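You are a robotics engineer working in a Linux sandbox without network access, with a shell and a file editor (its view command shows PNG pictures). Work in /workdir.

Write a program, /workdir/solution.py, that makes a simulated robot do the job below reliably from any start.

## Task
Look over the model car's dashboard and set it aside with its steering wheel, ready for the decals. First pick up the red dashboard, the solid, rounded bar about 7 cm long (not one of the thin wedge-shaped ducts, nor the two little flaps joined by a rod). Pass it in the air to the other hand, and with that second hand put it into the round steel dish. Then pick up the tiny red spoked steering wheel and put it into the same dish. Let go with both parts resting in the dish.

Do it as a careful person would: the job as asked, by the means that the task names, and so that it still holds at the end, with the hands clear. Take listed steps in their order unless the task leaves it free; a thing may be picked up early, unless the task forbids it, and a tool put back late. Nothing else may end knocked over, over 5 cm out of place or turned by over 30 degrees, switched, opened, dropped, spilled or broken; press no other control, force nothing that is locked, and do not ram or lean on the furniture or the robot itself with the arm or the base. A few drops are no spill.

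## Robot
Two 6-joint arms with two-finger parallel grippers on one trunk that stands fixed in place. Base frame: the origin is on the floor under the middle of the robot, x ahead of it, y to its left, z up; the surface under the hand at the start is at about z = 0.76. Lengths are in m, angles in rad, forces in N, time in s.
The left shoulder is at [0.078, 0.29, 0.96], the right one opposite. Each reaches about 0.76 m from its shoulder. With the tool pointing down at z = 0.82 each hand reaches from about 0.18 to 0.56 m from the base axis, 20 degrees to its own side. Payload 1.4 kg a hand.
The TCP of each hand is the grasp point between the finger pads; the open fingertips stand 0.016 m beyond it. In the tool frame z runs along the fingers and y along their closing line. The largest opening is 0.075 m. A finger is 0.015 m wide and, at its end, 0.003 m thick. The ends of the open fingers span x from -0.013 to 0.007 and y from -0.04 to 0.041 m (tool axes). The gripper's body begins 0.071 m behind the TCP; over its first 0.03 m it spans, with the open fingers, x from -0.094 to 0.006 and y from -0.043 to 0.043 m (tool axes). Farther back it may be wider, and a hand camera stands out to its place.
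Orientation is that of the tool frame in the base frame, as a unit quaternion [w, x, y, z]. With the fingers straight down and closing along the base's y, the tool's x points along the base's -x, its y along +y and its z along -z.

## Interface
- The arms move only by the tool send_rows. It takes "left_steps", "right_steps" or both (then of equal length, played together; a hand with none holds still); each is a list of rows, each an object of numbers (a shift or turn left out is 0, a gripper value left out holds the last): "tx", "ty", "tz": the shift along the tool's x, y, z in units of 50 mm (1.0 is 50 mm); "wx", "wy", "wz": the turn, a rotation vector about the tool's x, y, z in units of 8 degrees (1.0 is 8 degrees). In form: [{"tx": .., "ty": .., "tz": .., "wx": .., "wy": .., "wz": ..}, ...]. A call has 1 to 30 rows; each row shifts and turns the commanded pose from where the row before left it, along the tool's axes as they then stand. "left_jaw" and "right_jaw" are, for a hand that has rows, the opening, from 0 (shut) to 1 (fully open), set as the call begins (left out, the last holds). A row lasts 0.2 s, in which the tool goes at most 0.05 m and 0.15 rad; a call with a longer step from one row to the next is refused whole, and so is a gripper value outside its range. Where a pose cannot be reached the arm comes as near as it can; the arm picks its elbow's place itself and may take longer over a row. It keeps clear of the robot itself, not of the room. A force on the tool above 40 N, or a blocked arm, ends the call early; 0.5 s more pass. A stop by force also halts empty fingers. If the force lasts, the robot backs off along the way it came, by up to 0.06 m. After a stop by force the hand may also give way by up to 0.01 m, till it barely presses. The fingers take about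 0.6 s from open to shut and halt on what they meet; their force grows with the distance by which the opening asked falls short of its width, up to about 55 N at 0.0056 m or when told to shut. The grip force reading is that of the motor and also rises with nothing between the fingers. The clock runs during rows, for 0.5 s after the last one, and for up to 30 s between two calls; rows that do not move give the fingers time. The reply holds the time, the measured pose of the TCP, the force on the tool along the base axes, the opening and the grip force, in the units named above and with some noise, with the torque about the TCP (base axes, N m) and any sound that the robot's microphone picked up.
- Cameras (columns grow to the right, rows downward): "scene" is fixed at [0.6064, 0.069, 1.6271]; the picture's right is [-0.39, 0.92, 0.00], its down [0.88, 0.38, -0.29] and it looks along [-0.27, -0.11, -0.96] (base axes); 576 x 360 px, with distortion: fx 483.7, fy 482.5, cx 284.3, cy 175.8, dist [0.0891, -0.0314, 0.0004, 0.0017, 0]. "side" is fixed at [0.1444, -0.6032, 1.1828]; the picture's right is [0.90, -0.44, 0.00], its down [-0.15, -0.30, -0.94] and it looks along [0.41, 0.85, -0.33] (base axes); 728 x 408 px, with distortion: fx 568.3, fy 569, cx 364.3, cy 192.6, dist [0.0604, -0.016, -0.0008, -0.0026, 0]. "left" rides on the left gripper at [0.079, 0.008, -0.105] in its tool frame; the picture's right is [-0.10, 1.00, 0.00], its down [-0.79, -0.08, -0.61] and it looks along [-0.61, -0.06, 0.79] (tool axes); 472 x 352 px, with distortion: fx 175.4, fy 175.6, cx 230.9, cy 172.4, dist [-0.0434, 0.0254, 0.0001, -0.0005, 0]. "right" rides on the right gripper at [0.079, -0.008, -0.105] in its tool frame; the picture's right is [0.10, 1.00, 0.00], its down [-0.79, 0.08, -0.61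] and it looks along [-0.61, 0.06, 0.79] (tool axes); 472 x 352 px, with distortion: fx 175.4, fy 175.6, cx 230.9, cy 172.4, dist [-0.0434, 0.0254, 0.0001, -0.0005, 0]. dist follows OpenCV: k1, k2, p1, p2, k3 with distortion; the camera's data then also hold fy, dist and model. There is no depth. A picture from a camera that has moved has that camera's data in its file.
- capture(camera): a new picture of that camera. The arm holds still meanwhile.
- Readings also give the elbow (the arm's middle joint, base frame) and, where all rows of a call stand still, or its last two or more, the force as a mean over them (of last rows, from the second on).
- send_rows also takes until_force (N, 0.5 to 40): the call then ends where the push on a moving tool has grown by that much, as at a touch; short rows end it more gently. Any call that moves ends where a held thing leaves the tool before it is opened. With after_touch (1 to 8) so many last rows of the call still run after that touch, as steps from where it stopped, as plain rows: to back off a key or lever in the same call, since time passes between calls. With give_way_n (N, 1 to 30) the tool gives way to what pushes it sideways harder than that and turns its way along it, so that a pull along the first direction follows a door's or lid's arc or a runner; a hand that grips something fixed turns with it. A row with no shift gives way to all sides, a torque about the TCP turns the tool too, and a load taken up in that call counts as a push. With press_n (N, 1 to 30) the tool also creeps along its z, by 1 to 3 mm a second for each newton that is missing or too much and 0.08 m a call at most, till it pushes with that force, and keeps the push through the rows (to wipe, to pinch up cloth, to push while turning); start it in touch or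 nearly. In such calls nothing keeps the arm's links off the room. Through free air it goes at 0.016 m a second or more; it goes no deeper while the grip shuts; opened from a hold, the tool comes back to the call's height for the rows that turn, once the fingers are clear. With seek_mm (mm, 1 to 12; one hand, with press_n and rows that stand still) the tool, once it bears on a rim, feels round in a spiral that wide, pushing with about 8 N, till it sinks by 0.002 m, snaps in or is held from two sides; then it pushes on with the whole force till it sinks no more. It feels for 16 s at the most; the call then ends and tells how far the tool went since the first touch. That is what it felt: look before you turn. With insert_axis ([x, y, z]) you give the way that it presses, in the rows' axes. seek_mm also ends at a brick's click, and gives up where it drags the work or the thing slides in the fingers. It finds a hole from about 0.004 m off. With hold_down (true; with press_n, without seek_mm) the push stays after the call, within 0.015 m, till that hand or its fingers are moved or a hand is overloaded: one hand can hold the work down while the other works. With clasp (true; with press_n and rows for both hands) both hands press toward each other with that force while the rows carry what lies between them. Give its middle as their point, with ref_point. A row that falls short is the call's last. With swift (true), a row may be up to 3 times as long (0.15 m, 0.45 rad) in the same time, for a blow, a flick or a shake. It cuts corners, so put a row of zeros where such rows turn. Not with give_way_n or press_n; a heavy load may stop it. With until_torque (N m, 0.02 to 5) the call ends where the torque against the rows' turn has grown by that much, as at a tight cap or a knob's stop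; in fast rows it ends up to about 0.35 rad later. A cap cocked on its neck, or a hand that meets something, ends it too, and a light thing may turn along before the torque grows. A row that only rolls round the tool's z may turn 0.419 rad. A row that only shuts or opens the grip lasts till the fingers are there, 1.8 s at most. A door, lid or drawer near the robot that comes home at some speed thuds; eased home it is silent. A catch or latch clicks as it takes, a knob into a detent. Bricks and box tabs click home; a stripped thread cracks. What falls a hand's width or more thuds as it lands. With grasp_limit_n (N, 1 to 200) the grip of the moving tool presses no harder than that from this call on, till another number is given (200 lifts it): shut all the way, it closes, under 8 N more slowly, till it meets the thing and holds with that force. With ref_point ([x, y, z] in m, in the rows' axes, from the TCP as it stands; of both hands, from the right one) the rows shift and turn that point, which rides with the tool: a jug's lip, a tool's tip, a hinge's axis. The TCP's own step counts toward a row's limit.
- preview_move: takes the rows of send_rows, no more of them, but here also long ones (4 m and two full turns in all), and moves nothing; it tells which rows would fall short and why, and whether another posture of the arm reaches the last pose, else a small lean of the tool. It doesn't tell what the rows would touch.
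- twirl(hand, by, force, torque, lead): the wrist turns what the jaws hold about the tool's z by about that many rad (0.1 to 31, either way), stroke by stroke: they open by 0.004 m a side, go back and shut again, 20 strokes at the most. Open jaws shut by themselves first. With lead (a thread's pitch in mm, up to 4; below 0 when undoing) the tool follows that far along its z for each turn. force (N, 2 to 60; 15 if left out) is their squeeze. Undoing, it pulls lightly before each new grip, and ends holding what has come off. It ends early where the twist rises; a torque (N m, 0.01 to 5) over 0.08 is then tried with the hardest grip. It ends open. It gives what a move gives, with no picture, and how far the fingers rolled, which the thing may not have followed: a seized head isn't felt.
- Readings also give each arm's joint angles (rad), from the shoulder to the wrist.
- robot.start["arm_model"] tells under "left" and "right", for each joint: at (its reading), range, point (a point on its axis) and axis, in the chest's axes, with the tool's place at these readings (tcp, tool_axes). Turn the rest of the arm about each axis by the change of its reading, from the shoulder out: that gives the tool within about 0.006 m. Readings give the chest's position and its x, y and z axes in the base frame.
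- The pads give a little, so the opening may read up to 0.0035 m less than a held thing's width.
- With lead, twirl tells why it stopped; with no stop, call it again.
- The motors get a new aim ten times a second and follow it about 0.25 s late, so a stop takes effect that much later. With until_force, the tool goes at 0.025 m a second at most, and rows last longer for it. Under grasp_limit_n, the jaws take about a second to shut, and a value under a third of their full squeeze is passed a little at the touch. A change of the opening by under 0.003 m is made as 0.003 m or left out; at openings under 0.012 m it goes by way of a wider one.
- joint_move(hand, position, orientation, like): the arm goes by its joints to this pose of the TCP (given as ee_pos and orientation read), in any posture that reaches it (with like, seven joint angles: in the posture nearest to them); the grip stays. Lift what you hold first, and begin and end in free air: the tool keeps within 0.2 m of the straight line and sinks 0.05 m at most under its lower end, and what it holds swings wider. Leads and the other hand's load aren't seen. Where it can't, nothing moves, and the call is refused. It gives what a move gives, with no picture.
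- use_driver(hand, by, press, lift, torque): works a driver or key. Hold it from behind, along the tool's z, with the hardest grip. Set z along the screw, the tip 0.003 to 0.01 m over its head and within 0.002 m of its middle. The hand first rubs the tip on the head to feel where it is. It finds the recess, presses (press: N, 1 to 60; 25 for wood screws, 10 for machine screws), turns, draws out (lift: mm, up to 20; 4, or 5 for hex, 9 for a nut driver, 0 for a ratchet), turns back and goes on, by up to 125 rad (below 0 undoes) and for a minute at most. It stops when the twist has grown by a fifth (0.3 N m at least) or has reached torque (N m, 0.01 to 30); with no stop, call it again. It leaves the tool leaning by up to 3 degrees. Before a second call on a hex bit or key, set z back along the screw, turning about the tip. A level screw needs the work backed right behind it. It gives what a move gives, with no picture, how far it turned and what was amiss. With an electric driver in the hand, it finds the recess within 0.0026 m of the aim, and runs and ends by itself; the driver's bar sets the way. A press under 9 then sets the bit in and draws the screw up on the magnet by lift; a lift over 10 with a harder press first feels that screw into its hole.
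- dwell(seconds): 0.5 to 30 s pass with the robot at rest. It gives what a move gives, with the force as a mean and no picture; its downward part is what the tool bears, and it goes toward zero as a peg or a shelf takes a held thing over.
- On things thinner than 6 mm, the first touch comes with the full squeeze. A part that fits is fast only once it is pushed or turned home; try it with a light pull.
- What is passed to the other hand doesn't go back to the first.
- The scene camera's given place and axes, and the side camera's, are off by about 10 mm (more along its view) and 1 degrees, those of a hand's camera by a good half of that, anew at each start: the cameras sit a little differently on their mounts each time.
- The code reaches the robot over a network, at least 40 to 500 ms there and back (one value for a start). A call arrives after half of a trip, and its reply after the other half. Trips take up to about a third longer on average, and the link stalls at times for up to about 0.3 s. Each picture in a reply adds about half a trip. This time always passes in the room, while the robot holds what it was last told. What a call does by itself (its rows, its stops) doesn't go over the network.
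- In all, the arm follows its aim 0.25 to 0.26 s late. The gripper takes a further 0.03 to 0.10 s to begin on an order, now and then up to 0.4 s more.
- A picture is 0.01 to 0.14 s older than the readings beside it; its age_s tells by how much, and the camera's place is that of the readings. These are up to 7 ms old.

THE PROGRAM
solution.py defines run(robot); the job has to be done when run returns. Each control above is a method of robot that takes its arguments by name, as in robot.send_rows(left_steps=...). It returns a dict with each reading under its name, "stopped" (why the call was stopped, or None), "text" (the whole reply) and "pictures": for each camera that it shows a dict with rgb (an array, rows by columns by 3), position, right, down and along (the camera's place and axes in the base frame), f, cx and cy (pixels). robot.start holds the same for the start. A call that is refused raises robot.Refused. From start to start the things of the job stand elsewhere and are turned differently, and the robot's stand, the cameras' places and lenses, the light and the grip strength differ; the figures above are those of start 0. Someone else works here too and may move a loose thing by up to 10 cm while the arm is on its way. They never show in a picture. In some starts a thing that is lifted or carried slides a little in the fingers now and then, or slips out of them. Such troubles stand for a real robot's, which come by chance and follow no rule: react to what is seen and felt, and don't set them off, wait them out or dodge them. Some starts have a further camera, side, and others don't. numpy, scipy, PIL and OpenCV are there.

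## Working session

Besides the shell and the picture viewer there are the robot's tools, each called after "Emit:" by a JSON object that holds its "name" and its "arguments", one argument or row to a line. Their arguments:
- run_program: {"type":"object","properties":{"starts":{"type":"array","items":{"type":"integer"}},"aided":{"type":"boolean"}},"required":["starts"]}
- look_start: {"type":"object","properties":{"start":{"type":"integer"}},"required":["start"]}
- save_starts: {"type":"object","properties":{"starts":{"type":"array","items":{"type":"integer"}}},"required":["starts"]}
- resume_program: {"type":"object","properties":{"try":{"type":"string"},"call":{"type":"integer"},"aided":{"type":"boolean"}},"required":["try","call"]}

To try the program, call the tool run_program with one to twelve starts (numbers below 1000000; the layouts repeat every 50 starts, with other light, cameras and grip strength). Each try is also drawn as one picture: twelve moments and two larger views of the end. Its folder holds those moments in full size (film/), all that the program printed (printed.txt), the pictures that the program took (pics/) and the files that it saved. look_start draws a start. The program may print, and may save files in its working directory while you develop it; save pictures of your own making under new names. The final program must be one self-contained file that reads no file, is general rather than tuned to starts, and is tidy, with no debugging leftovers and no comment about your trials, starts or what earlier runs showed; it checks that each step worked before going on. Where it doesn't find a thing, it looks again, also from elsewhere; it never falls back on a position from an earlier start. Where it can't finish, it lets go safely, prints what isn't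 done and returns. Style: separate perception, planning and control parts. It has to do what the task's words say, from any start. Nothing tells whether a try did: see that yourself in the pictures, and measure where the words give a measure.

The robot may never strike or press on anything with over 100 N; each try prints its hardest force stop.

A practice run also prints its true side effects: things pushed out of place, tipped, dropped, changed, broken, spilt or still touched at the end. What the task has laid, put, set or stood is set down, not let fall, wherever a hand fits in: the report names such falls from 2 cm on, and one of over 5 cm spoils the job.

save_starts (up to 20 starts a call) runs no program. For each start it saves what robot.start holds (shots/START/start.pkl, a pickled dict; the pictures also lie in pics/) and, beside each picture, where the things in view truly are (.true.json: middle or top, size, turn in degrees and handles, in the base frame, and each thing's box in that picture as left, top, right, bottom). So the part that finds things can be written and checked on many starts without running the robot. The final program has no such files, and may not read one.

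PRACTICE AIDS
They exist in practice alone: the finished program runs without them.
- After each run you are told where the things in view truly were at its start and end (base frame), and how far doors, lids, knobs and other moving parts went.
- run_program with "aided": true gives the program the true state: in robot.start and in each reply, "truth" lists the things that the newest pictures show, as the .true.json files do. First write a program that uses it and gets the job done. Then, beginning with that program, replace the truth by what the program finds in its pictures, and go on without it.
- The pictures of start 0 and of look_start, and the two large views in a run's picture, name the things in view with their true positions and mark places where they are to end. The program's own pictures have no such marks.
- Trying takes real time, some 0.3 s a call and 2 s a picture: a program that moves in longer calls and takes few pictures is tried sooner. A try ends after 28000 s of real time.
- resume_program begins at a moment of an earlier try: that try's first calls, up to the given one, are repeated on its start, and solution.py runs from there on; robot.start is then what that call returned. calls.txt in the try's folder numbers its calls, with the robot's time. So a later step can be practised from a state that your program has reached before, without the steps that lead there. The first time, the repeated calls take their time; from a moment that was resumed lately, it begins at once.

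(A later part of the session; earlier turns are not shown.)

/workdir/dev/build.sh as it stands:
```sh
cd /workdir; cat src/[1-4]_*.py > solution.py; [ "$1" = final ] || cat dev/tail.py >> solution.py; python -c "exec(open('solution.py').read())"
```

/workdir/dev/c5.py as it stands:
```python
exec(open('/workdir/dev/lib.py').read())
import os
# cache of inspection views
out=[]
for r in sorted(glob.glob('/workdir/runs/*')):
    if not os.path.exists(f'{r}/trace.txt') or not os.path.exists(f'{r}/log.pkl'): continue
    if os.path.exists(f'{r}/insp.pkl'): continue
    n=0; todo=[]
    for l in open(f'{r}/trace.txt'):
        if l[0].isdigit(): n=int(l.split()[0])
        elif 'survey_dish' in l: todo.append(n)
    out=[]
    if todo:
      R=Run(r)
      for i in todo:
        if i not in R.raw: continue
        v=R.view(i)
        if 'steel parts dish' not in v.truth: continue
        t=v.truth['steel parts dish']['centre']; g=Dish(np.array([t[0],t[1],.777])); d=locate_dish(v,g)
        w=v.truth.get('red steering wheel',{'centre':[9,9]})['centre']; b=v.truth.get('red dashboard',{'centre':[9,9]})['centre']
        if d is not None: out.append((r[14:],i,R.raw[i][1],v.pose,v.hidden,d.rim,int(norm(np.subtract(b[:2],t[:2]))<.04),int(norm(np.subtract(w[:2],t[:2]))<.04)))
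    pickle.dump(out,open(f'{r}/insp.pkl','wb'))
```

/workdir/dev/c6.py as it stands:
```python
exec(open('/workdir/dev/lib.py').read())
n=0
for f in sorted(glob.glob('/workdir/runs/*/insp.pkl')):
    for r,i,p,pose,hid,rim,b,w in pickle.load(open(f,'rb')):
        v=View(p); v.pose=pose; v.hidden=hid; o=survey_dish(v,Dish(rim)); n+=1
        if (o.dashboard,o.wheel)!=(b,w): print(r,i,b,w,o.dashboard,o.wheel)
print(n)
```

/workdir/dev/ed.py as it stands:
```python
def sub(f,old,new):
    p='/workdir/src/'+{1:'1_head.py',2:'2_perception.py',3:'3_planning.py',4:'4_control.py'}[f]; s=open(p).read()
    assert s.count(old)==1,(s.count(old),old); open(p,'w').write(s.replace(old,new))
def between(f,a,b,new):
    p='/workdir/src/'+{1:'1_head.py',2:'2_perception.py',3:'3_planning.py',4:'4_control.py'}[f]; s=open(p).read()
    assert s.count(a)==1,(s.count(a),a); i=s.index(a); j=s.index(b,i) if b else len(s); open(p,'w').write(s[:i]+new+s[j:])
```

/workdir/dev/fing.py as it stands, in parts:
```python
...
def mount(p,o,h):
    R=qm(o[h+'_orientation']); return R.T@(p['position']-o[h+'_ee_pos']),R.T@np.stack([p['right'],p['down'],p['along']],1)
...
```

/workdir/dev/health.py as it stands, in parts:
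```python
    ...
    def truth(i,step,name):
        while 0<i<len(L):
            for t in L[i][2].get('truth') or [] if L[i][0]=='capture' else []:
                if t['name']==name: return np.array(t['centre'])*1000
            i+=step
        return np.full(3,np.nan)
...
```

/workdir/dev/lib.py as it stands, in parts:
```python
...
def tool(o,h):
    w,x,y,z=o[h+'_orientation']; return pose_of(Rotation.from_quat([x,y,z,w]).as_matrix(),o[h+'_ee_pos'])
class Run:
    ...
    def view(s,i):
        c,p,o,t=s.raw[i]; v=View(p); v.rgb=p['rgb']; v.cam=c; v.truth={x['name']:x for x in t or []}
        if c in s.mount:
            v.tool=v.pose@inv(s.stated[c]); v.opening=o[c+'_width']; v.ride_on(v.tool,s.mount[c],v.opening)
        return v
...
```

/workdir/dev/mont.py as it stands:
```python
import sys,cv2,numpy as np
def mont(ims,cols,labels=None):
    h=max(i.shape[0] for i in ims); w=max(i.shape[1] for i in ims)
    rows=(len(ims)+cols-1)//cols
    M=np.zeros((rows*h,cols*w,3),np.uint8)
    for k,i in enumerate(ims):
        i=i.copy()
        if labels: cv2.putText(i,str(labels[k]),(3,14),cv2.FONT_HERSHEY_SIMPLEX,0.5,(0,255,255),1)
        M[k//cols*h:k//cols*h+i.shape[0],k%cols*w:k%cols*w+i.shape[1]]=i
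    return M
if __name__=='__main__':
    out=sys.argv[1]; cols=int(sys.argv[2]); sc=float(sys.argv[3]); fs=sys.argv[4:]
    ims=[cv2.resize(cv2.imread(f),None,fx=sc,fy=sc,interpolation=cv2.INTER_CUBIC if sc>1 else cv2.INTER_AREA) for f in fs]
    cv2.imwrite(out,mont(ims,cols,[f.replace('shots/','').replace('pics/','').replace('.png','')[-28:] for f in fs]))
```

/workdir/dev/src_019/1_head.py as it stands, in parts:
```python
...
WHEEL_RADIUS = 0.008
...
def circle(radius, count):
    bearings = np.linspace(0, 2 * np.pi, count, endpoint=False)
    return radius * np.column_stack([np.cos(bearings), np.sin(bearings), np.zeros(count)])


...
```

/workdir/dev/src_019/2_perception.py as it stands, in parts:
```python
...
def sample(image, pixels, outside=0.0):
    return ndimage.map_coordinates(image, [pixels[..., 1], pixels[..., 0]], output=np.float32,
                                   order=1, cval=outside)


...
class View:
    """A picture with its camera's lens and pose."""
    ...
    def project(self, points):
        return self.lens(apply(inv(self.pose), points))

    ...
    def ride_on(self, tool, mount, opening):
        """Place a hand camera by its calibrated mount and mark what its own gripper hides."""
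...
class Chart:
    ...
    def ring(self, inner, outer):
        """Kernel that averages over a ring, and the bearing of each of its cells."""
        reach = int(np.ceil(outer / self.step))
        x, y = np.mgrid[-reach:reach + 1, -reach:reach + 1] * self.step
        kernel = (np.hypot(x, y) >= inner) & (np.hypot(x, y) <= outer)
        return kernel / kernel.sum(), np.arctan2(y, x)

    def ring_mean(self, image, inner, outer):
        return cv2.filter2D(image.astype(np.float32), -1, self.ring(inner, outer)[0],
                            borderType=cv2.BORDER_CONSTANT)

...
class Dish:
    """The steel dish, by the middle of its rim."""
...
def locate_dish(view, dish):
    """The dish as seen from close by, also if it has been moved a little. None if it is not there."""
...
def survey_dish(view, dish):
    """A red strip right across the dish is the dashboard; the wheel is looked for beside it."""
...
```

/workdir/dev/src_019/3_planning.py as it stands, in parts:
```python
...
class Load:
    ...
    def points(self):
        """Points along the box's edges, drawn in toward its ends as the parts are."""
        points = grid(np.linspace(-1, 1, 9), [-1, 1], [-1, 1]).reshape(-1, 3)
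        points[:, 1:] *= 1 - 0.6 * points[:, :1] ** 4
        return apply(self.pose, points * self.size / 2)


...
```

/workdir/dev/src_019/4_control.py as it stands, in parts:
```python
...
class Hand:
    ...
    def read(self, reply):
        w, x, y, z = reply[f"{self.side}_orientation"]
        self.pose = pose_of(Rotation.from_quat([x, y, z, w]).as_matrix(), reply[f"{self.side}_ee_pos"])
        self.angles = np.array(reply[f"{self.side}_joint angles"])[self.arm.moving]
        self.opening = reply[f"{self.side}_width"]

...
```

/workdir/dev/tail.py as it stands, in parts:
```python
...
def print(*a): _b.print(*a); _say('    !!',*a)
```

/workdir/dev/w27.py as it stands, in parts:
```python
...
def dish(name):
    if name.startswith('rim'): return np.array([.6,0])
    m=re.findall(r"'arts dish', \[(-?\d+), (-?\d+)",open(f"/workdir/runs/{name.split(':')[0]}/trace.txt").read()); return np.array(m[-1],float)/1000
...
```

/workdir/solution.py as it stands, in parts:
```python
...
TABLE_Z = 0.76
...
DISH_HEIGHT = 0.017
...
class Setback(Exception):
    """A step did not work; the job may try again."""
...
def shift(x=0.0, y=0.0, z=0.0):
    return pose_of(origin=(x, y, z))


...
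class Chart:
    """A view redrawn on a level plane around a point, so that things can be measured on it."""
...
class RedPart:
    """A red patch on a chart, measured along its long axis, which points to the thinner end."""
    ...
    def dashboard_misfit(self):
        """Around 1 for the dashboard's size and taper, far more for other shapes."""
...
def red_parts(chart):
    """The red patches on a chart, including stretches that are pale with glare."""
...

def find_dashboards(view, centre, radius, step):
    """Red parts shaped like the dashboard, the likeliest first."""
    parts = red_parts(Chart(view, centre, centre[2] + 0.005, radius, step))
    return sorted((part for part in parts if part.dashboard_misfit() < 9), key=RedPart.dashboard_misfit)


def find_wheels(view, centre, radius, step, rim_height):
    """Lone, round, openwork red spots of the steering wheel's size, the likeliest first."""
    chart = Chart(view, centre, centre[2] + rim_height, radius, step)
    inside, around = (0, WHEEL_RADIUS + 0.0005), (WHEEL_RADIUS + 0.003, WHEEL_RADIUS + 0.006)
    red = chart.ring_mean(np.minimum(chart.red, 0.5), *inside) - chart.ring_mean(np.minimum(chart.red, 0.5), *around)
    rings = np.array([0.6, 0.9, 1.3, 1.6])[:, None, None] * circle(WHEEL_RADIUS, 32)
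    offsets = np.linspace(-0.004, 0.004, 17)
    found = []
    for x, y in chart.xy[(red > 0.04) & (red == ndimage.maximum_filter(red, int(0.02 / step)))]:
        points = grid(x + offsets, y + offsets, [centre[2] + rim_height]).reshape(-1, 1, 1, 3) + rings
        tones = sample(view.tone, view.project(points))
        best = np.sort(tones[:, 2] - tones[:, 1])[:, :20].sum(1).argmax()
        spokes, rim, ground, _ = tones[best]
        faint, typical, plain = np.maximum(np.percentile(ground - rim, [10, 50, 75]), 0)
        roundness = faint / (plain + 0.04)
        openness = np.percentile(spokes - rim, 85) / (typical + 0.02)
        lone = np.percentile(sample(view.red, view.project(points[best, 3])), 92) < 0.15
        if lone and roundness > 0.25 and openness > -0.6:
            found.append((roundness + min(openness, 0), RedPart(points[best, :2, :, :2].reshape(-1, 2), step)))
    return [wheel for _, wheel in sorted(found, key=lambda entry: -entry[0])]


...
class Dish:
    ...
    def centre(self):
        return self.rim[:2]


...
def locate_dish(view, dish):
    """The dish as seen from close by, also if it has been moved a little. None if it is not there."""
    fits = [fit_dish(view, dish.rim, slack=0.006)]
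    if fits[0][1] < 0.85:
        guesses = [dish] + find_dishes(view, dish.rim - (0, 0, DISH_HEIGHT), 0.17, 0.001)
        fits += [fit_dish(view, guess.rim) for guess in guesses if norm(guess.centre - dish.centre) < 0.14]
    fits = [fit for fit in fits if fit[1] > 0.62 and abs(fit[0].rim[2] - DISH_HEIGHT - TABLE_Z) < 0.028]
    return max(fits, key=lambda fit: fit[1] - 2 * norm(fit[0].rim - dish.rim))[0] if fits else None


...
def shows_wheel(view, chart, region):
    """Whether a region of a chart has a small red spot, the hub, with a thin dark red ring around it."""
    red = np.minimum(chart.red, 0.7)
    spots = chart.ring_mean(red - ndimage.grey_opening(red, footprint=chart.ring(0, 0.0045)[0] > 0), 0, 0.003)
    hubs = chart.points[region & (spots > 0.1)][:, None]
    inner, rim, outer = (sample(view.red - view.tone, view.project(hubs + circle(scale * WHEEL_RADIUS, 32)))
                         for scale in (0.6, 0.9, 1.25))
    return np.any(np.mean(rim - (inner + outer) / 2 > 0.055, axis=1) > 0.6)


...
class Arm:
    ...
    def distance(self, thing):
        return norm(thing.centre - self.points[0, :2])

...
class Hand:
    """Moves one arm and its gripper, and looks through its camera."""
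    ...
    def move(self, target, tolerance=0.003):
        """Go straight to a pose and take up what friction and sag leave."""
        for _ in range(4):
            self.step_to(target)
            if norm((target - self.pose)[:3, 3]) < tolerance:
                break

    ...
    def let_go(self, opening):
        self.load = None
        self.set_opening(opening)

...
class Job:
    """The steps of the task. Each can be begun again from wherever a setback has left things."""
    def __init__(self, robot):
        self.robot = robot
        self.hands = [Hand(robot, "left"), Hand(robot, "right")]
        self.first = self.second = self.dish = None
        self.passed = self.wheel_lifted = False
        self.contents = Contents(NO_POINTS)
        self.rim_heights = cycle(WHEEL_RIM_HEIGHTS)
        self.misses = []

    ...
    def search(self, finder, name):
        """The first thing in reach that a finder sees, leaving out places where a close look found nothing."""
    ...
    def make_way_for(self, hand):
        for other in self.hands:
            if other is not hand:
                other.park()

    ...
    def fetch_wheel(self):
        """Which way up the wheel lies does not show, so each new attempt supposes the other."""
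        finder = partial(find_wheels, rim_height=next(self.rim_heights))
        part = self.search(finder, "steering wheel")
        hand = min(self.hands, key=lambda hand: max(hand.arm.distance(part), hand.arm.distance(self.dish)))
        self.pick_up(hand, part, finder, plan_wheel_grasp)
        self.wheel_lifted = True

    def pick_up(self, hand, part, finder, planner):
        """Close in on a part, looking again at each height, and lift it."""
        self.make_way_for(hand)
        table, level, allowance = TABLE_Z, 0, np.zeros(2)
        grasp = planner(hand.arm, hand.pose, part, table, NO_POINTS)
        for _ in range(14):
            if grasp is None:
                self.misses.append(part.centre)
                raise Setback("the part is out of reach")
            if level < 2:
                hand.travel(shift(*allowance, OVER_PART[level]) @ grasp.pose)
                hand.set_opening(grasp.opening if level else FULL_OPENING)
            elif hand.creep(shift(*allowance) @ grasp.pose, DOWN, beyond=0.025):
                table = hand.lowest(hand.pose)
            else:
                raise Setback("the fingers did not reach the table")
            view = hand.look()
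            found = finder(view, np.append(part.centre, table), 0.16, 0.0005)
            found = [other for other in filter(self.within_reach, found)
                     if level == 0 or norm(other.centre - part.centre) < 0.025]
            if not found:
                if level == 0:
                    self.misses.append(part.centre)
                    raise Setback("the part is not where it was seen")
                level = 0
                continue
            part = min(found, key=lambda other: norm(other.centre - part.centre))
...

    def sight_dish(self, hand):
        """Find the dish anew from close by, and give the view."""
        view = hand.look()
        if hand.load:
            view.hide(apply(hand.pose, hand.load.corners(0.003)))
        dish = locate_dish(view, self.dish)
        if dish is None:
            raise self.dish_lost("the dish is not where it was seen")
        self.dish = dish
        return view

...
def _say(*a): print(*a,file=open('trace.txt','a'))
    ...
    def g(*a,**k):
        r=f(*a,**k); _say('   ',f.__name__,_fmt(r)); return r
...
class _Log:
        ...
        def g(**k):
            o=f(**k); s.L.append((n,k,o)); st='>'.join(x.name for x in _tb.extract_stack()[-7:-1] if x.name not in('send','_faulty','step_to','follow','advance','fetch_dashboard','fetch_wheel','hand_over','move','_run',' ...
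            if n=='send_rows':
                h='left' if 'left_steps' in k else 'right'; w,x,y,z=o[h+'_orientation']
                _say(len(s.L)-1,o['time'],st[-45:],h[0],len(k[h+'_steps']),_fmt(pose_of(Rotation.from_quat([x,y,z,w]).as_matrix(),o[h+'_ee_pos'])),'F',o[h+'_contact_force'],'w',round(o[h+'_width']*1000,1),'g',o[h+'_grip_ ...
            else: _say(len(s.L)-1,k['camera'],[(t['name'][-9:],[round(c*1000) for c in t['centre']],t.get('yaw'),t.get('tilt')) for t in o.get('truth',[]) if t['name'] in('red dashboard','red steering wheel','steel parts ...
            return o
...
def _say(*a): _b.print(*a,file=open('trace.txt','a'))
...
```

```bash
cd /workdir && python dev/c5.py; cat > dev/c9.py <<'EOF'
# inspection views of unlogged runs: fingers fully open and the dish in view, steeply
exec(open('/workdir/dev/lib.py').read())
import json
def pic(f):
    p=json.load(open(f[:-4]+'.json')); p['rgb']=cv2.imread(f)[...,::-1].copy(); return p
R=Run('/workdir/runs/020_start23'); out=[]
for n in '119_right 159_left 164_left 218_left 223_left 237_right 241_right 290_left 294_left 370_left 375_left 463_left 468_left 544_left 548_left'.split():
    c=n[4:]; p=pic(f'/workdir/runs/019_start23/pics/{n}.png'); v=View(p); v.ride_on(v.pose@inv(R.stated[c]),R.mount[c],.075)
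    d=locate_dish(v,Dish(np.array([.603,-.0,.777 if c=='left' else .79])))
    if d: out.append(('019_start23',n,p,v.pose,v.hidden,d.rim,1,0))
    else: print('none',n)
pickle.dump(out,open('/workdir/runs/019_start23/insp.pkl','wb'))
EOF
python dev/c9.py; cat > dev/c10.py <<'EOF'
exec(open('/workdir/dev/lib.py').read())
S=[]
def shows_wheel(view,chart,region):
    red = np.minimum(chart.red, 0.7)
    spots = chart.ring_mean(red - ndimage.grey_opening(red, footprint=chart.ring(0, 0.0045)[0] > 0), 0, 0.003)
    m=region & (spots > 0.07); hubs = chart.points[m][:, None]
    P=[view.project(hubs + circle(scale * WHEEL_RADIUS, 32)) for scale in (0.15,0.6, 0.9, 1.25)]
    S.append((name,w,spots[m],np.array([sample(view.red,p) for p in P]),np.array([sample(view.tone,p) for p in P])))
for f in sorted(glob.glob('/workdir/runs/*/insp.pkl')):
    for r,i,p,pose,hid,rim,b,w in pickle.load(open(f,'rb')):
        name=f'{r}:{i}'; v=View(p); v.pose=pose; v.hidden=hid; survey_dish(v,Dish(rim))
pickle.dump(S,open('/workdir/dev/hubs.pkl','wb')); print(len(S))
EOF
python dev/c10.py; cat > dev/c11.py <<'EOF'
import pickle,numpy as np
S=pickle.load(open('/workdir/dev/hubs.pkl','rb'))
def ev(label,f):
    sc=[(round(float(np.max(f(sp,R,T)*(sp>.1),initial=0)),2),n,w) for n,w,sp,R,T in S]
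    print(label,'\n   pos',[s[0] for s in sorted(s for s in sc if s[2])[:7]],'neg',[s[0] for s in sorted(s for s in sc if not s[2])[::-1][:7]])
def K(R,T): return R-T
for th in(.055,.08): ev(f'now {th}',lambda sp,R,T:np.mean(K(R,T)[2]-(K(R,T)[1]+K(R,T)[3])/2>th,1))
for th in(0,.02,.04): ev(f'ridge {th}',lambda sp,R,T:np.mean(K(R,T)[2]-np.maximum(K(R,T)[1],K(R,T)[3])>th,1))
for th in(0,.05,.1): ev(f'now&outer {th}',lambda sp,R,T:np.mean((K(R,T)[2]-(K(R,T)[1]+K(R,T)[3])/2>.055)&(K(R,T)[2]-K(R,T)[3]>th),1))
for th in(.05,.1): ev(f'now&red {th}',lambda sp,R,T:np.mean((K(R,T)[2]-(K(R,T)[1]+K(R,T)[3])/2>.055)&(R[2]>th),1))
ev('spot',lambda sp,R,T:sp*(np.mean(K(R,T)[2]-(K(R,T)[1]+K(R,T)[3])/2>.055,1)>.55))
ev('hubdark',lambda sp,R,T:(K(R,T)[0].mean(1)-np.median(K(R,T)[3],1))*(np.mean(K(R,T)[2]-(K(R,T)[1]+K(R,T)[3])/2>.055,1)>.5))
EOF
python dev/c11.py
grep -h -B1 'find_dashboards (Part' runs/01[0-8]_*/trace.txt runs/020_*/trace.txt | grep -v '^--' | paste - - | awk '{c=$2; match($0,/mis[0-9.]+/); print (c=="scene"?"scene":"hand"), substr($0,RSTART+3,RLENGTH-3)}' | sort -k1,1 -k2,2nr | awk '{n[$1]++; if(n[$1]<=12) s[$1]=s[$1]" "$2} END{for(k in s) print k,n[k],s[k]}'
```

```text
174
now 0.055 
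   pos [0.72, 0.72, 0.72, 0.75, 0.78, 0.78, 0.81] neg [0.66, 0.56, 0.5, 0.5, 0.5, 0.47, 0.47]
now 0.08 
   pos [0.69, 0.69, 0.69, 0.69, 0.72, 0.75, 0.75] neg [0.62, 0.53, 0.5, 0.47, 0.47, 0.44, 0.44]
ridge 0 
   pos [0.25, 0.31, 0.31, 0.34, 0.38, 0.41, 0.44] neg [0.44, 0.38, 0.38, 0.38, 0.34, 0.28, 0.22]
ridge 0.02 
   pos [0.22, 0.25, 0.28, 0.28, 0.34, 0.38, 0.38] neg [0.41, 0.38, 0.34, 0.34, 0.28, 0.25, 0.19]
ridge 0.04 
   pos [0.22, 0.25, 0.25, 0.28, 0.31, 0.34, 0.34] neg [0.38, 0.38, 0.31, 0.31, 0.25, 0.25, 0.16]
now&outer 0 
   pos [0.59, 0.59, 0.66, 0.66, 0.66, 0.72, 0.72] neg [0.47, 0.47, 0.41, 0.38, 0.34, 0.31, 0.31]
now&outer 0.05 
   pos [0.53, 0.59, 0.62, 0.66, 0.66, 0.69, 0.72] neg [0.47, 0.44, 0.38, 0.38, 0.34, 0.31, 0.28]
now&outer 0.1 
   pos [0.5, 0.53, 0.59, 0.66, 0.66, 0.66, 0.69] neg [0.41, 0.41, 0.38, 0.31, 0.31, 0.28, 0.25]
now&red 0.05 
   pos [0.0, 0.06, 0.19, 0.19, 0.31, 0.44, 0.5] neg [0.66, 0.53, 0.5, 0.5, 0.47, 0.44, 0.44]
now&red 0.1 
   pos [0.0, 0.0, 0.16, 0.16, 0.22, 0.25, 0.25] neg [0.59, 0.5, 0.47, 0.44, 0.44, 0.44, 0.38]
spot 
   pos [0.16, 0.18, 0.19, 0.2, 0.22, 0.27, 0.27] neg [0.14, 0.13, 0.0, 0.0, 0.0, 0.0, 0.0]
hubdark 
   pos [0.38, 0.56, 0.73, 0.78, 0.79, 0.81, 1.11] neg [0.31, 0.2, 0.0, 0.0, 0.0, -0.0, 0.0]
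scene 65  7.2 2.9 2.9 1.9 1.5 1.4 1.4 1.3 1.1 1.0 1.0 0.9
hand 269  8.3 8.0 7.8 7.8 6.2 6.1 6.0 4.8 4.7 4.5 4.5 4.4
```

```bash
cd /workdir && python - <<'EOF'
import glob,re
L0=[];L1=[]
for f in glob.glob('runs/01[0-8]_*/trace.txt')+glob.glob('runs/020_*/trace.txt'):
    w=None
    for l in open(f):
        m=re.search(r' w ([\d.]+) g',l)
        if m: w=float(m[1]); 
        if l[0].isdigit(): cam=l.split()[1]
        if 'find_dashboards (Part' in l and cam!='scene': (L0 if w>70 else L1).append(float(re.search(r'mis([\d.]+)',l)[1]))
print(len(L0),sorted(L0)[::-1][:8],len(L1),sorted(L1)[::-1][:8])
exec(open('/workdir/dev/ed.py').read())
sub(2,'''def find_dashboards(view, centre, radius, step):
    """Red parts shaped like the dashboard, the likeliest first."""
    parts = red_parts(Chart(view, centre, centre[2] + 0.005, radius, step))
    return sorted((part for part in parts if part.dashboard_misfit() < 9), key=RedPart.dashboard_misfit)
''','''def find_dashboards(view, centre, radius, step, lenient=False):
    """Red parts shaped like the dashboard, the likeliest first."""
    parts = sorted(red_parts(Chart(view, centre, centre[2] + 0.005, radius, step)), key=RedPart.dashboard_misfit)
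    return [part for part in parts if part.dashboard_misfit() < (12 if lenient else 6.5)]
''')
sub(2,'def find_wheels(view, centre, radius, step, rim_height):','def find_wheels(view, centre, radius, step, rim_height, lenient=False):')
sub(2,'if lone and roundness > 0.25 and openness > -0.6:','if (lone and roundness > 0.25 and openness > -0.6) or (lenient and typical > 0.15):')
sub(2,'region & (spots > 0.1)]','region & (spots > 0.13)]')
sub(2,'np.mean(rim - (inner + outer) / 2 > 0.055, axis=1) > 0.6)','np.mean((rim > outer) & (rim - (inner + outer) / 2 > 0.055), axis=1) > 0.52)')
sub(2,'DISH_HEIGHT - TABLE_Z) < 0.028]','DISH_HEIGHT - TABLE_Z) < 0.033]')
sub(4,'''        """Close in on a part, looking again at each height, and lift it."""
''','''        """Close in on a part, looking again at each height, and lift it.

        It is recognised from the greatest height; lower down, where shadows blur its shape, it is only followed.
        """
''')
sub(4,'0.16, 0.0005)\n            found = [other','0.16, 0.0005, lenient=level > 0)\n            found = [other')
sub(4,'''        hand = min(self.hands, key=lambda hand: max(hand.arm.distance(part), hand.arm.distance(self.dish)))
''','''        self.wheel_lifted = False
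        hand = min(self.hands, key=lambda hand: max(hand.arm.distance(part), hand.arm.distance(self.dish)))
''')
sub(4,'self.first = self.second = self.dish = None','self.first = self.second = self.dish = self.hand_at_dish = None')
sub(4,'''    def sight_dish(self, hand):''','''    def leave_dish_to(self, hand):
        """Clear the way. Each arm misreads its place differently, so a height that the other one saw is dropped."""
        self.make_way_for(hand)
        if hand is not self.hand_at_dish:
            self.dish, self.hand_at_dish = Dish(np.append(self.dish.centre, TABLE_Z + DISH_HEIGHT)), hand

    def sight_dish(self, hand):''')
sub(4,'''        self.make_way_for(hand)
        level, opening''','''        self.leave_dish_to(hand)
        level, opening''')
sub(4,'''        self.make_way_for(hand)
        for elsewhere''','''        self.leave_dish_to(hand)
        for elsewhere''')
EOF
python dev/c6.py; awk 'length>120' src/*.py
cat > dev/fault3.py <<'EOF'
_creep=Hand.creep; _lay=Job.lay_in_dish; _st={}
def _l(self,hand):
    _st['job']=self; return _lay(self,hand)
def _c(self,target,direction,beyond=0.0):
    if self.load and self.load.size[0]<.03 and 'done' not in _st:
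        _st['done']=1; g=np.random.default_rng(); a=np.pi+g.uniform(-1.3,1.3); r=g.uniform(.049,.055)
        d=_st['job'].dish.centre+r*np.array([np.cos(a),np.sin(a)])-(self.pose@self.load.pose)[:2,3]
        self.move(shift(*d)@self.pose); _say('    !! injected',r,np.degrees(a)); self.let_go(.03); raise Setback('test drop beside the rim')
    return _creep(self,target,direction,beyond)
Hand.creep=_c; Job.lay_in_dish=_l
EOF
sh dev/build.sh && cat dev/fault3.py >> solution.py
```

```text
109 [8.3, 8.0, 6.2, 6.0, 4.8, 4.5, 3.3, 2.9] 160 [7.8, 7.8, 6.1, 4.7, 4.5, 4.4, 3.5, 3.4]
174
```

```bash
cd /workdir && grep -B2 -E 'find_dashboards \(Part\([^)]*mis[6-9]' runs/01[0-8]_*/trace.txt runs/020_*/trace.txt | cut -c6-150
```

```text
010_start12/trace.txt-11 30.4 pick_up>set_opening l 1 [[569.1  43.9 840.6] ypr[-105.   -5. -164.]] F [-5.3, 2.3, 0.0] w 74.5 g 0.1  
010_start12/trace.txt-12 left [('dashboard', [540, 59, 765], -112.0, 0), ('arts dish', [615, -89, 768], 47.0, 0), ('ing wheel', [521, -234, 762],
010_start12/trace.txt:    find_dashboards (Part([542.   55.1] 67 L65 mis6.0 False))

010_start15/trace.txt-193 450.8 park>travel>follow r 21 [[ 251.  -418.5  950.2] ypr[-180.    0. -180.]] F [1.7, 0.3, 0.6] w 75.0 g 0.0  
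010_start15/trace.txt-194 side [('dashboard', [624, -79, 771], -68.0, 3), ('arts dish', [623, -80, 768], 148.0, 0), ('ing wheel', [604, -81, 766]
010_start15/trace.txt:    find_dashboards (Part([608.6 -82.4] -60 L76 mis8.0 True))

012_start53/trace.txt-12 29.7 pick_up>set_opening l 1 [[426.5 169.6 833.4] ypr[-147.   -0. -180.]] F [-1.5, -0.4, 0.3] w 75.0 g 0.0  
012_start53/trace.txt-13 left [('dashboard', [361, 123, 765], -147.0, 0), ('arts dish', [579, -30, 768], 105.0, 0), ('ing wheel', [505, -228, 762
012_start53/trace.txt:    find_dashboards (Part([370.4 114.3] -145 L57 mis8.3))

013_start63/trace.txt-16 44.1 pick_up>set_opening>_faulty l 1 [[509.5 139.9 797.3] ypr[-174.   10.  180.]] F [5.4, -2.0, -1.3] w 34.9 g 0.0  
013_start63/trace.txt-17 left [('dashboard', [445, 178, 765], -2.0, 0), ('arts dish', [639, -66, 768], 67.0, 0), ('ing wheel', [473, -94, 762], 1
013_start63/trace.txt:    find_dashboards (Part([452.9 163.1] 2 L58 mis7.8))

013_start63/trace.txt-19 49.2 pick_up>set_opening>_faulty l 1 [[509.9 140.9 834.6] ypr[-174.   10.  180.]] F [2.8, -1.8, -0.6] w 74.9 g 0.1  
013_start63/trace.txt-20 left [('dashboard', [445, 178, 765], -2.0, 0), ('arts dish', [639, -66, 768], 67.0, 0), ('ing wheel', [473, -94, 762], 1
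013_start63/trace.txt:    find_dashboards (Part([454.9 162.4] 2 L59 mis6.2), Part([655.5 103.8] -87 L74 mis6.6))

015_start104/trace.txt-18 43.2 _p>pick_up>set_opening r 1 [[469.8 144.8 796. ] ypr[-133.   35.  180.]] F [-1.1, -1.0, 1.3] w 35.0 g 0.1  
015_start104/trace.txt-19 right [('dashboard', [482, 170, 765], -140.0, 0), ('arts dish', [521, -79, 768], -6.0, 0), ('ing wheel', [344, -167, 76
015_start104/trace.txt:    find_dashboards (Part([472.3 142.3] -140 L58 mis7.8))

015_start104/trace.txt-23 50.7 _p>pick_up>set_opening r 1 [[469.2 136.1 794.7] ypr[-133.   35. -180.]] F [-0.3, -0.4, -1.6] w 35.0 g 0.1  
015_start104/trace.txt-24 right [('dashboard', [482, 170, 765], -140.0, 0), ('arts dish', [521, -79, 768], -6.0, 0), ('ing wheel', [344, -167, 76
015_start104/trace.txt:    find_dashboards (Part([474.  141.5] -139 L59 mis6.1))

017_start101/trace.txt-    !! Setback: the hands do not see each other.
017_start101/trace.txt-94 scene [('dashboard', [394, 237, 765], 3.0, 0), ('arts dish', [593, -28, 768], 94.0, 0), ('ing wheel', [536, -117, 762],
017_start101/trace.txt:    find_dashboards (Part([762.4 185.8] -43 L59 mis7.2))
```

Emit:
{"name": "run_program", "arguments": {
  "starts": [123,70,72,75,76,78],
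  "aided": true
}}

```text
start 123: the program ran to its end; ended at 1184 s after 475 calls; force stops 0; side effects: none; picture: runs/021_start123/film.png
truly, at the start (base frame, m): red dashboard middle [0.5, 0.157, 0.765], turned -162.0 degrees; steel parts dish middle [0.601, -0.007, 0.768], turned 85.0 degrees; red steering wheel middle [0.477, -0.014, 0.762], turned -154.0 degrees; grey sanding stick middle [0.565, 0.5, 0.762], turned -86.0 degrees; tweezers leaf middle [0.551, -0.2, 0.763], turned to -0.0 degrees (shut 0.0, open 4.0); steel tweezers middle [0.556, -0.2, 0.764], turned -90.0 degrees; turntable button middle [0.311, 0.89, 0.776], slid to -0.0 (shut 0.0, open 0.002)
truly, at the end (base frame, m): red dashboard middle [0.581, -0.006, 0.771], turned 110.0 degrees; steel parts dish middle [0.581, -0.006, 0.768], turned 74.0 degrees; red steering wheel middle [0.552, -0.034, 0.762], turned 178.0 degrees; grey sanding stick middle [0.565, 0.5, 0.762], turned -86.0 degrees; open kit box middle [0.485, -0.665, 0.784], turned 180.0 degrees; red body shell middle [0.445, -0.711, 0.782], turned -92.0 degrees; tweezers leaf middle [0.551, -0.2, 0.763], turned to -0.0 degrees (shut 0.0, open 4.0); steel tweezers middle [0.556, -0.2, 0.764], turned -90.0 degrees; rear model tyre middle [0.513, -0.687, 0.767], turned -90.0 degrees
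truly, parts that move: tweezers leaf turns from 0 (shut) to 4 (open) degrees: -0 at the start, -0 to -0 on the way, -0 at the end; turntable button slides from 0 (shut) to 2 (open) mm: -0 at the start, -0 to -0 on the way, -0 at the end
Setback: test drop beside the rim.
Setback: the fingers could not be set around the part.
Setback: the part is not where it was seen.
Setback: the steering wheel was not found.
Setback: the steering wheel was not found.
Setback: the steering wheel was not found.
Setback: the steering wheel was not found.
Setback: the part is not where it was seen.
Setback: the steering wheel was not found.
Not done: putting the steering wheel into the dish.

start 70: the program ran to its end; ended at 590 s after 267 calls; force stops 0; side effects: none; picture: runs/021_start70/film.png
truly, at the start (base frame, m): red dashboard middle [0.553, 0.113, 0.765], turned 4.0 degrees; steel parts dish middle [0.629, -0.061, 0.768], turned 165.0 degrees; red steering wheel middle [0.573, -0.221, 0.762], turned 65.0 degrees; tweezers leaf middle [0.601, -0.25, 0.763], turned to -0.0 degrees (shut 0.0, open 4.0); steel tweezers middle [0.606, -0.25, 0.764], turned -90.0 degrees; grey sanding stick middle [0.615, 0.45, 0.762], turned -86.0 degrees
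truly, at the end (base frame, m): red dashboard middle [0.633, -0.063, 0.774], turned -65.0 degrees; steel parts dish middle [0.63, -0.065, 0.768], turned 164.0 degrees; red steering wheel middle [0.622, -0.078, 0.766], turned -174.0 degrees; grey sanding stick middle [0.615, 0.45, 0.762], turned -86.0 degrees; tweezers leaf middle [0.601, -0.25, 0.763], turned to -0.0 degrees (shut 0.0, open 4.0); steel tweezers middle [0.606, -0.25, 0.764], turned -90.0 degrees
truly, parts that move: tweezers leaf turns from 0 (shut) to 4 (open) degrees: -0 at the start, -0 to -0 on the way, -0 at the end
Setback: test drop beside the rim.
Both parts lie in the dish.

start 72: the program ran to its end; ended at 692 s after 300 calls; force stops 0; side effects: none; picture: runs/021_start72/film.png
truly, at the start (base frame, m): red dashboard middle [0.385, 0.112, 0.765], turned -168.0 degrees; steel parts dish middle [0.549, -0.031, 0.768], turned -79.0 degrees; red steering wheel middle [0.426, -0.104, 0.762], turned -167.0 degrees; steel tweezers middle [0.506, -0.25, 0.764], turned -90.0 degrees; tweezers leaf middle [0.501, -0.25, 0.763], turned to -0.0 degrees (shut 0.0, open 4.0); red cabin tub middle [0.556, 0.102, 0.771], turned -70.0 degrees; red car seat middle [0.675, 0.251, 0.771], turned -150.0 degrees; grey sanding stick middle [0.515, 0.45, 0.762], turned -86.0 degrees; small clear bag middle [0.68, 0.038, 0.763]; left-hand red intake duct middle [0.697, 0.215, 0.765], turned -52.0 degrees
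truly, at the end (base frame, m): red dashboard middle [0.548, -0.031, 0.772], turned 118.0 degrees; steel parts dish middle [0.548, -0.03, 0.768], turned -77.0 degrees; red steering wheel middle [0.508, -0.062, 0.762], turned 104.0 degrees; grey sanding stick middle [0.515, 0.45, 0.762], turned -86.0 degrees; tweezers leaf middle [0.501, -0.25, 0.763], turned to -0.0 degrees (shut 0.0, open 4.0); steel tweezers middle [0.506, -0.25, 0.764], turned -90.0 degrees; open kit box middle [0.435, -0.715, 0.784], turned 180.0 degrees; red body shell middle [0.395, -0.761, 0.782], turned -92.0 degrees; clear window piece middle [0.488, -0.689, 0.767], turned -170.0 degrees; rear silver model wheel middle [0.463, -0.737, 0.767], turned -90.0 degrees; rear model tyre middle [0.463, -0.737, 0.767], turned -90.0 degrees; kit box lid middle [0.645, -0.432, 0.78], turned 0.0 degrees; front silver model wheel middle [0.505, -0.72, 0.765], turned -90.0 degrees; steel paint stirrer middle [0.582, 0.628, 0.761], turned 0.0 degrees
truly, parts that move: tweezers leaf turns from 0 (shut) to 4 (open) degrees: -0 at the start, -0 to -0 on the way, -0 at the end
Setback: test drop beside the rim.
Setback: the part is not where it was seen.
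Setback: the part is not where it was seen.
Setback: the steering wheel was not found.
Setback: the part is not where it was seen.
Setback: the part is not where it was seen.
Setback: the part is not where it was seen.
Not done: putting the steering wheel into the dish.

start 75: the program ran to its end; ended at 657 s after 278 calls; force stops 0; side effects: none; picture: runs/021_start75/film.png
truly, at the start (base frame, m): red dashboard middle [0.45, 0.188, 0.765], turned -46.0 degrees; steel parts dish middle [0.605, -0.021, 0.768], turned 173.0 degrees; red steering wheel middle [0.423, -0.07, 0.762], turned 75.0 degrees; steel tweezers middle [0.556, -0.25, 0.764], turned -90.0 degrees; tweezers leaf middle [0.551, -0.25, 0.763], turned to -0.0 degrees (shut 0.0, open 4.0); red cabin tub middle [0.606, 0.102, 0.771], turned -70.0 degrees
truly, at the end (base frame, m): red dashboard middle [0.601, -0.03, 0.773], turned -67.0 degrees; steel parts dish middle [0.603, -0.029, 0.768], turned 171.0 degrees; red steering wheel middle [0.558, -0.054, 0.762], turned 177.0 degrees; grey sanding stick middle [0.565, 0.45, 0.762], turned -86.0 degrees; tweezers leaf middle [0.551, -0.25, 0.763], turned to -0.0 degrees (shut 0.0, open 4.0); steel tweezers middle [0.556, -0.25, 0.764], turned -90.0 degrees; open kit box middle [0.485, -0.715, 0.784], turned 180.0 degrees; red body shell middle [0.445, -0.761, 0.782], turned -92.0 degrees; clear window piece middle [0.538, -0.689, 0.767], turned -170.0 degrees
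truly, parts that move: tweezers leaf turns from 0 (shut) to 4 (open) degrees: -0 at the start, -0 to -0 on the way, -0 at the end
Setback: stopped in row 10 (right hand): the held thing left the tool; the commanded pose is now the measured one.
Setback: the part is not where it was seen.
Setback: the part is not where it was seen.
Setback: the part is not where it was seen.
Setback: the part is not where it was seen.
Setback: the part is not where it was seen.
Not done: putting the steering wheel into the dish.

start 76: the program ran to its end; ended at 797 s after 320 calls; force stops 0; side effects: none; picture: runs/021_start76/film.png
truly, at the start (base frame, m): red dashboard middle [0.457, 0.056, 0.765], turned -21.0 degrees; steel parts dish middle [0.552, -0.119, 0.768], turned 170.0 degrees; red steering wheel middle [0.364, -0.242, 0.762], turned -46.0 degrees; tweezers leaf middle [0.501, -0.3, 0.763], turned to -0.0 degrees (shut 0.0, open 4.0); steel tweezers middle [0.506, -0.3, 0.764], turned -90.0 degrees; grey sanding stick middle [0.515, 0.4, 0.762], turned -86.0 degrees; red cabin tub middle [0.556, 0.052, 0.771], turned -70.0 degrees; yellow cement brush middle [0.601, 0.606, 0.763], turned 3.0 degrees; turntable platter middle [0.37, 0.79, 0.789], turned to 0.0 degrees (shut 0.0, open 360.0); display turntable middle [0.359, 0.79, 0.773], turned -90.0 degrees; black chassis pan middle [0.717, -0.155, 0.77], turned -90.0 degrees; kit box lid middle [0.645, -0.482, 0.78], turned 0.0 degrees
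truly, at the end (base frame, m): red dashboard middle [0.555, -0.116, 0.774], turned -39.0 degrees; steel parts dish middle [0.553, -0.12, 0.768], turned 171.0 degrees; red steering wheel middle [0.538, -0.169, 0.762], turned -49.0 degrees; grey sanding stick middle [0.515, 0.4, 0.762], turned -86.0 degrees; tweezers leaf middle [0.501, -0.3, 0.763], turned to -0.0 degrees (shut 0.0, open 4.0); steel tweezers middle [0.506, -0.3, 0.764], turned -90.0 degrees; steel paint stirrer middle [0.582, 0.578, 0.761], turned 0.0 degrees; open kit box middle [0.435, -0.765, 0.784], turned 180.0 degrees; kit box lid middle [0.645, -0.482, 0.78], turned 0.0 degrees; clear window piece middle [0.488, -0.739, 0.767], turned -170.0 degrees; yellow cement brush middle [0.601, 0.606, 0.763], turned 3.0 degrees; red body shell middle [0.395, -0.811, 0.782], turned -92.0 degrees
truly, parts that move: tweezers leaf turns from 0 (shut) to 4 (open) degrees: -0 at the start, -0 to -0 on the way, -0 at the end; turntable platter turns from 0 (shut) to 360 (open) degrees: 0 at the start, 0 to 0 on the way, 0 at the end
Setback: test drop beside the rim.
Setback: the part is not where it was seen.
Setback: the part is not where it was seen.
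Setback: the part is not where it was seen.
Setback: the part is not where it was seen.
Setback: the part is not where it was seen.
Not done: putting the steering wheel into the dish.

start 78: the program ran to its end; ended at 1310 s after 512 calls; force stops 0; side effects: none; picture: runs/021_start78/film.png
truly, at the start (base frame, m): red dashboard middle [0.422, 0.133, 0.765], turned 111.0 degrees; steel parts dish middle [0.584, -0.032, 0.768], turned 149.0 degrees; red steering wheel middle [0.474, -0.023, 0.762], turned 73.0 degrees; steel tweezers middle [0.556, -0.25, 0.764], turned -90.0 degrees; tweezers leaf middle [0.551, -0.25, 0.763], turned to -0.0 degrees (shut 0.0, open 4.0); red cabin tub middle [0.606, 0.102, 0.771], turned -70.0 degrees; grey sanding stick middle [0.565, 0.45, 0.762], turned -86.0 degrees; red car seat middle [0.725, 0.251, 0.771], turned -150.0 degrees
truly, at the end (base frame, m): red dashboard middle [0.587, -0.018, 0.771], turned 104.0 degrees; steel parts dish middle [0.588, -0.018, 0.768], turned 140.0 degrees; red steering wheel middle [0.576, 0.026, 0.762], turned 176.0 degrees; grey sanding stick middle [0.565, 0.45, 0.762], turned -86.0 degrees; tweezers leaf middle [0.551, -0.25, 0.763], turned to -0.0 degrees (shut 0.0, open 4.0); steel tweezers middle [0.556, -0.25, 0.764], turned -90.0 degrees; open kit box middle [0.485, -0.715, 0.784], turned 180.0 degrees; red body shell middle [0.445, -0.761, 0.782], turned -92.0 degrees; clear window piece middle [0.538, -0.689, 0.767], turned -170.0 degrees
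truly, parts that move: tweezers leaf turns from 0 (shut) to 4 (open) degrees: -0 at the start, -0 to -0 on the way, -0 at the end
Setback: test drop beside the rim.
Setback: the fingers shut on nothing.
Setback: the fingers shut on nothing.
Setback: the fingers shut on nothing.
Setback: stopped in row 6 (right hand): the held thing left the tool; the commanded pose is now the measured one.
Setback: the part is not where it was seen.
Setback: the part is not where it was seen.
Setback: the steering wheel was not found.
Setback: the part is not where it was seen.
Setback: the steering wheel was not found.
Setback: the part is not where it was seen.
Setback: the steering wheel was not found.
Setback: the part is not where it was seen.
Not done: putting the steering wheel into the dish.
```

```bash
cd /workdir && grep -B12 '!! Setback: stopped' runs/021_start75/trace.txt | cut -c1-200; cat > dev/w28.py <<'EOF'
exec(open('/workdir/dev/lib.py').read())
ims=[];lab=[]; N=int(sys.argv[1])
for r in sys.argv[2:]:
    R=Run(r); n=0; on=False; k=0
    for l in open(r+'/trace.txt'):
        if l[0].isdigit(): n=int(l.split()[0])
        elif '!! Setback' in l: on=True
        elif on and 'find_wheels' in l and R.raw[n][0] in R.mount and k<N:
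            v=R.view(n); w=v.truth.get('red steering wheel',{'centre':v.tool[:3,3]}); c=v.project(np.array(w['centre'])); k+=1
            im=cv2.getRectSubPix(v.rgb[...,::-1].copy(),(120,100),tuple(map(float,c))); ims.append(cv2.resize((255*(im/255.)**.75).astype(np.uint8),None,fx=2,fy=2,interpolation=cv2.INTER_CUBIC))
            e=Rotation.from_matrix(v.tool[:3,:3]).as_euler('ZYX',degrees=True).round().astype(int)
            lab.append(f"{r[-3:]}:{n} {e[0]},{e[1]} {'ok' if 'Part' in l else '--'}")
    for _ in range(N-k): ims.append(ims[0]*0); lab.append('')
cv2.imwrite('/workdir/dev/m.png',mont(ims,N,lab))
EOF
python dev/w28.py 6 runs/021_*
```

```text
146 289.7 lay_in_dish>travel r 13 [[583.7 -27.3 836.6] ypr[ -58.    4. -151.]] F [2.6, 2.5, -1.2] w 15.8 g 7.5  
147 291.6 lay_in_dish>travel r 6 [[584.7 -27.2 837.6] ypr[ -57.    4. -150.]] F [-0.2, -0.4, -1.9] w 15.8 g 7.7  
148 293.5 lay_in_dish>travel r 6 [[587.9 -26.7 842.5] ypr[ -57.    4. -150.]] F [0.6, 0.3, -1.5] w 15.8 g 7.3  
149 294.6 _l>lay_in_dish>check_hold>holds r 2 [[588.  -26.7 842.6] ypr[ -57.    4. -150.]] F [1.2, 0.5, -1.7] w 15.8 g 7.3  
150 right [('dashboard', [604, -26, 773], -65.0, 27), ('arts dish', [606, -25, 768], 173.0, 0), ('ing wheel', [593, -34, 815], -174.0, 29)]
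    locate_dish Dish([ 0.6102 -0.0168  0.7926])
151 297.2 lay_in_dish>travel r 7 [[589.7 -28.7 829.8] ypr[ -57.    4. -149.]] F [-2.3, -0.5, 1.5] w 15.8 g 7.5  
152 299.1 lay_in_dish>travel r 6 [[589.8 -31.  822.5] ypr[ -58.    4. -150.]] F [-3.8, -1.4, 0.9] w 15.8 g 7.2  
153 300.2 _l>lay_in_dish>check_hold>holds r 2 [[589.8 -31.  822.4] ypr[ -58.    4. -150.]] F [-3.9, -1.1, 1.4] w 15.8 g 7.7  
154 right [('dashboard', [604, -26, 773], -65.0, 27), ('arts dish', [606, -25, 768], 173.0, 0), ('ing wheel', [595, -38, 797], -175.0, 30)]
    locate_dish Dish([ 0.6082 -0.0165  0.7904])
155 303.3 lay_in_dish>_c r 12 [[549.1 -35.1 816.9] ypr[ -58.    5. -150.]] F [-1.3, -1.8, -1.2] w 0.0 g 0.8 stopped in row 10 (right hand): the held thing left the tool; the commanded pose is now the 
    !! Setback: stopped in row 10 (right hand): the held thing left the tool; the commanded pose is now the measured one.
```

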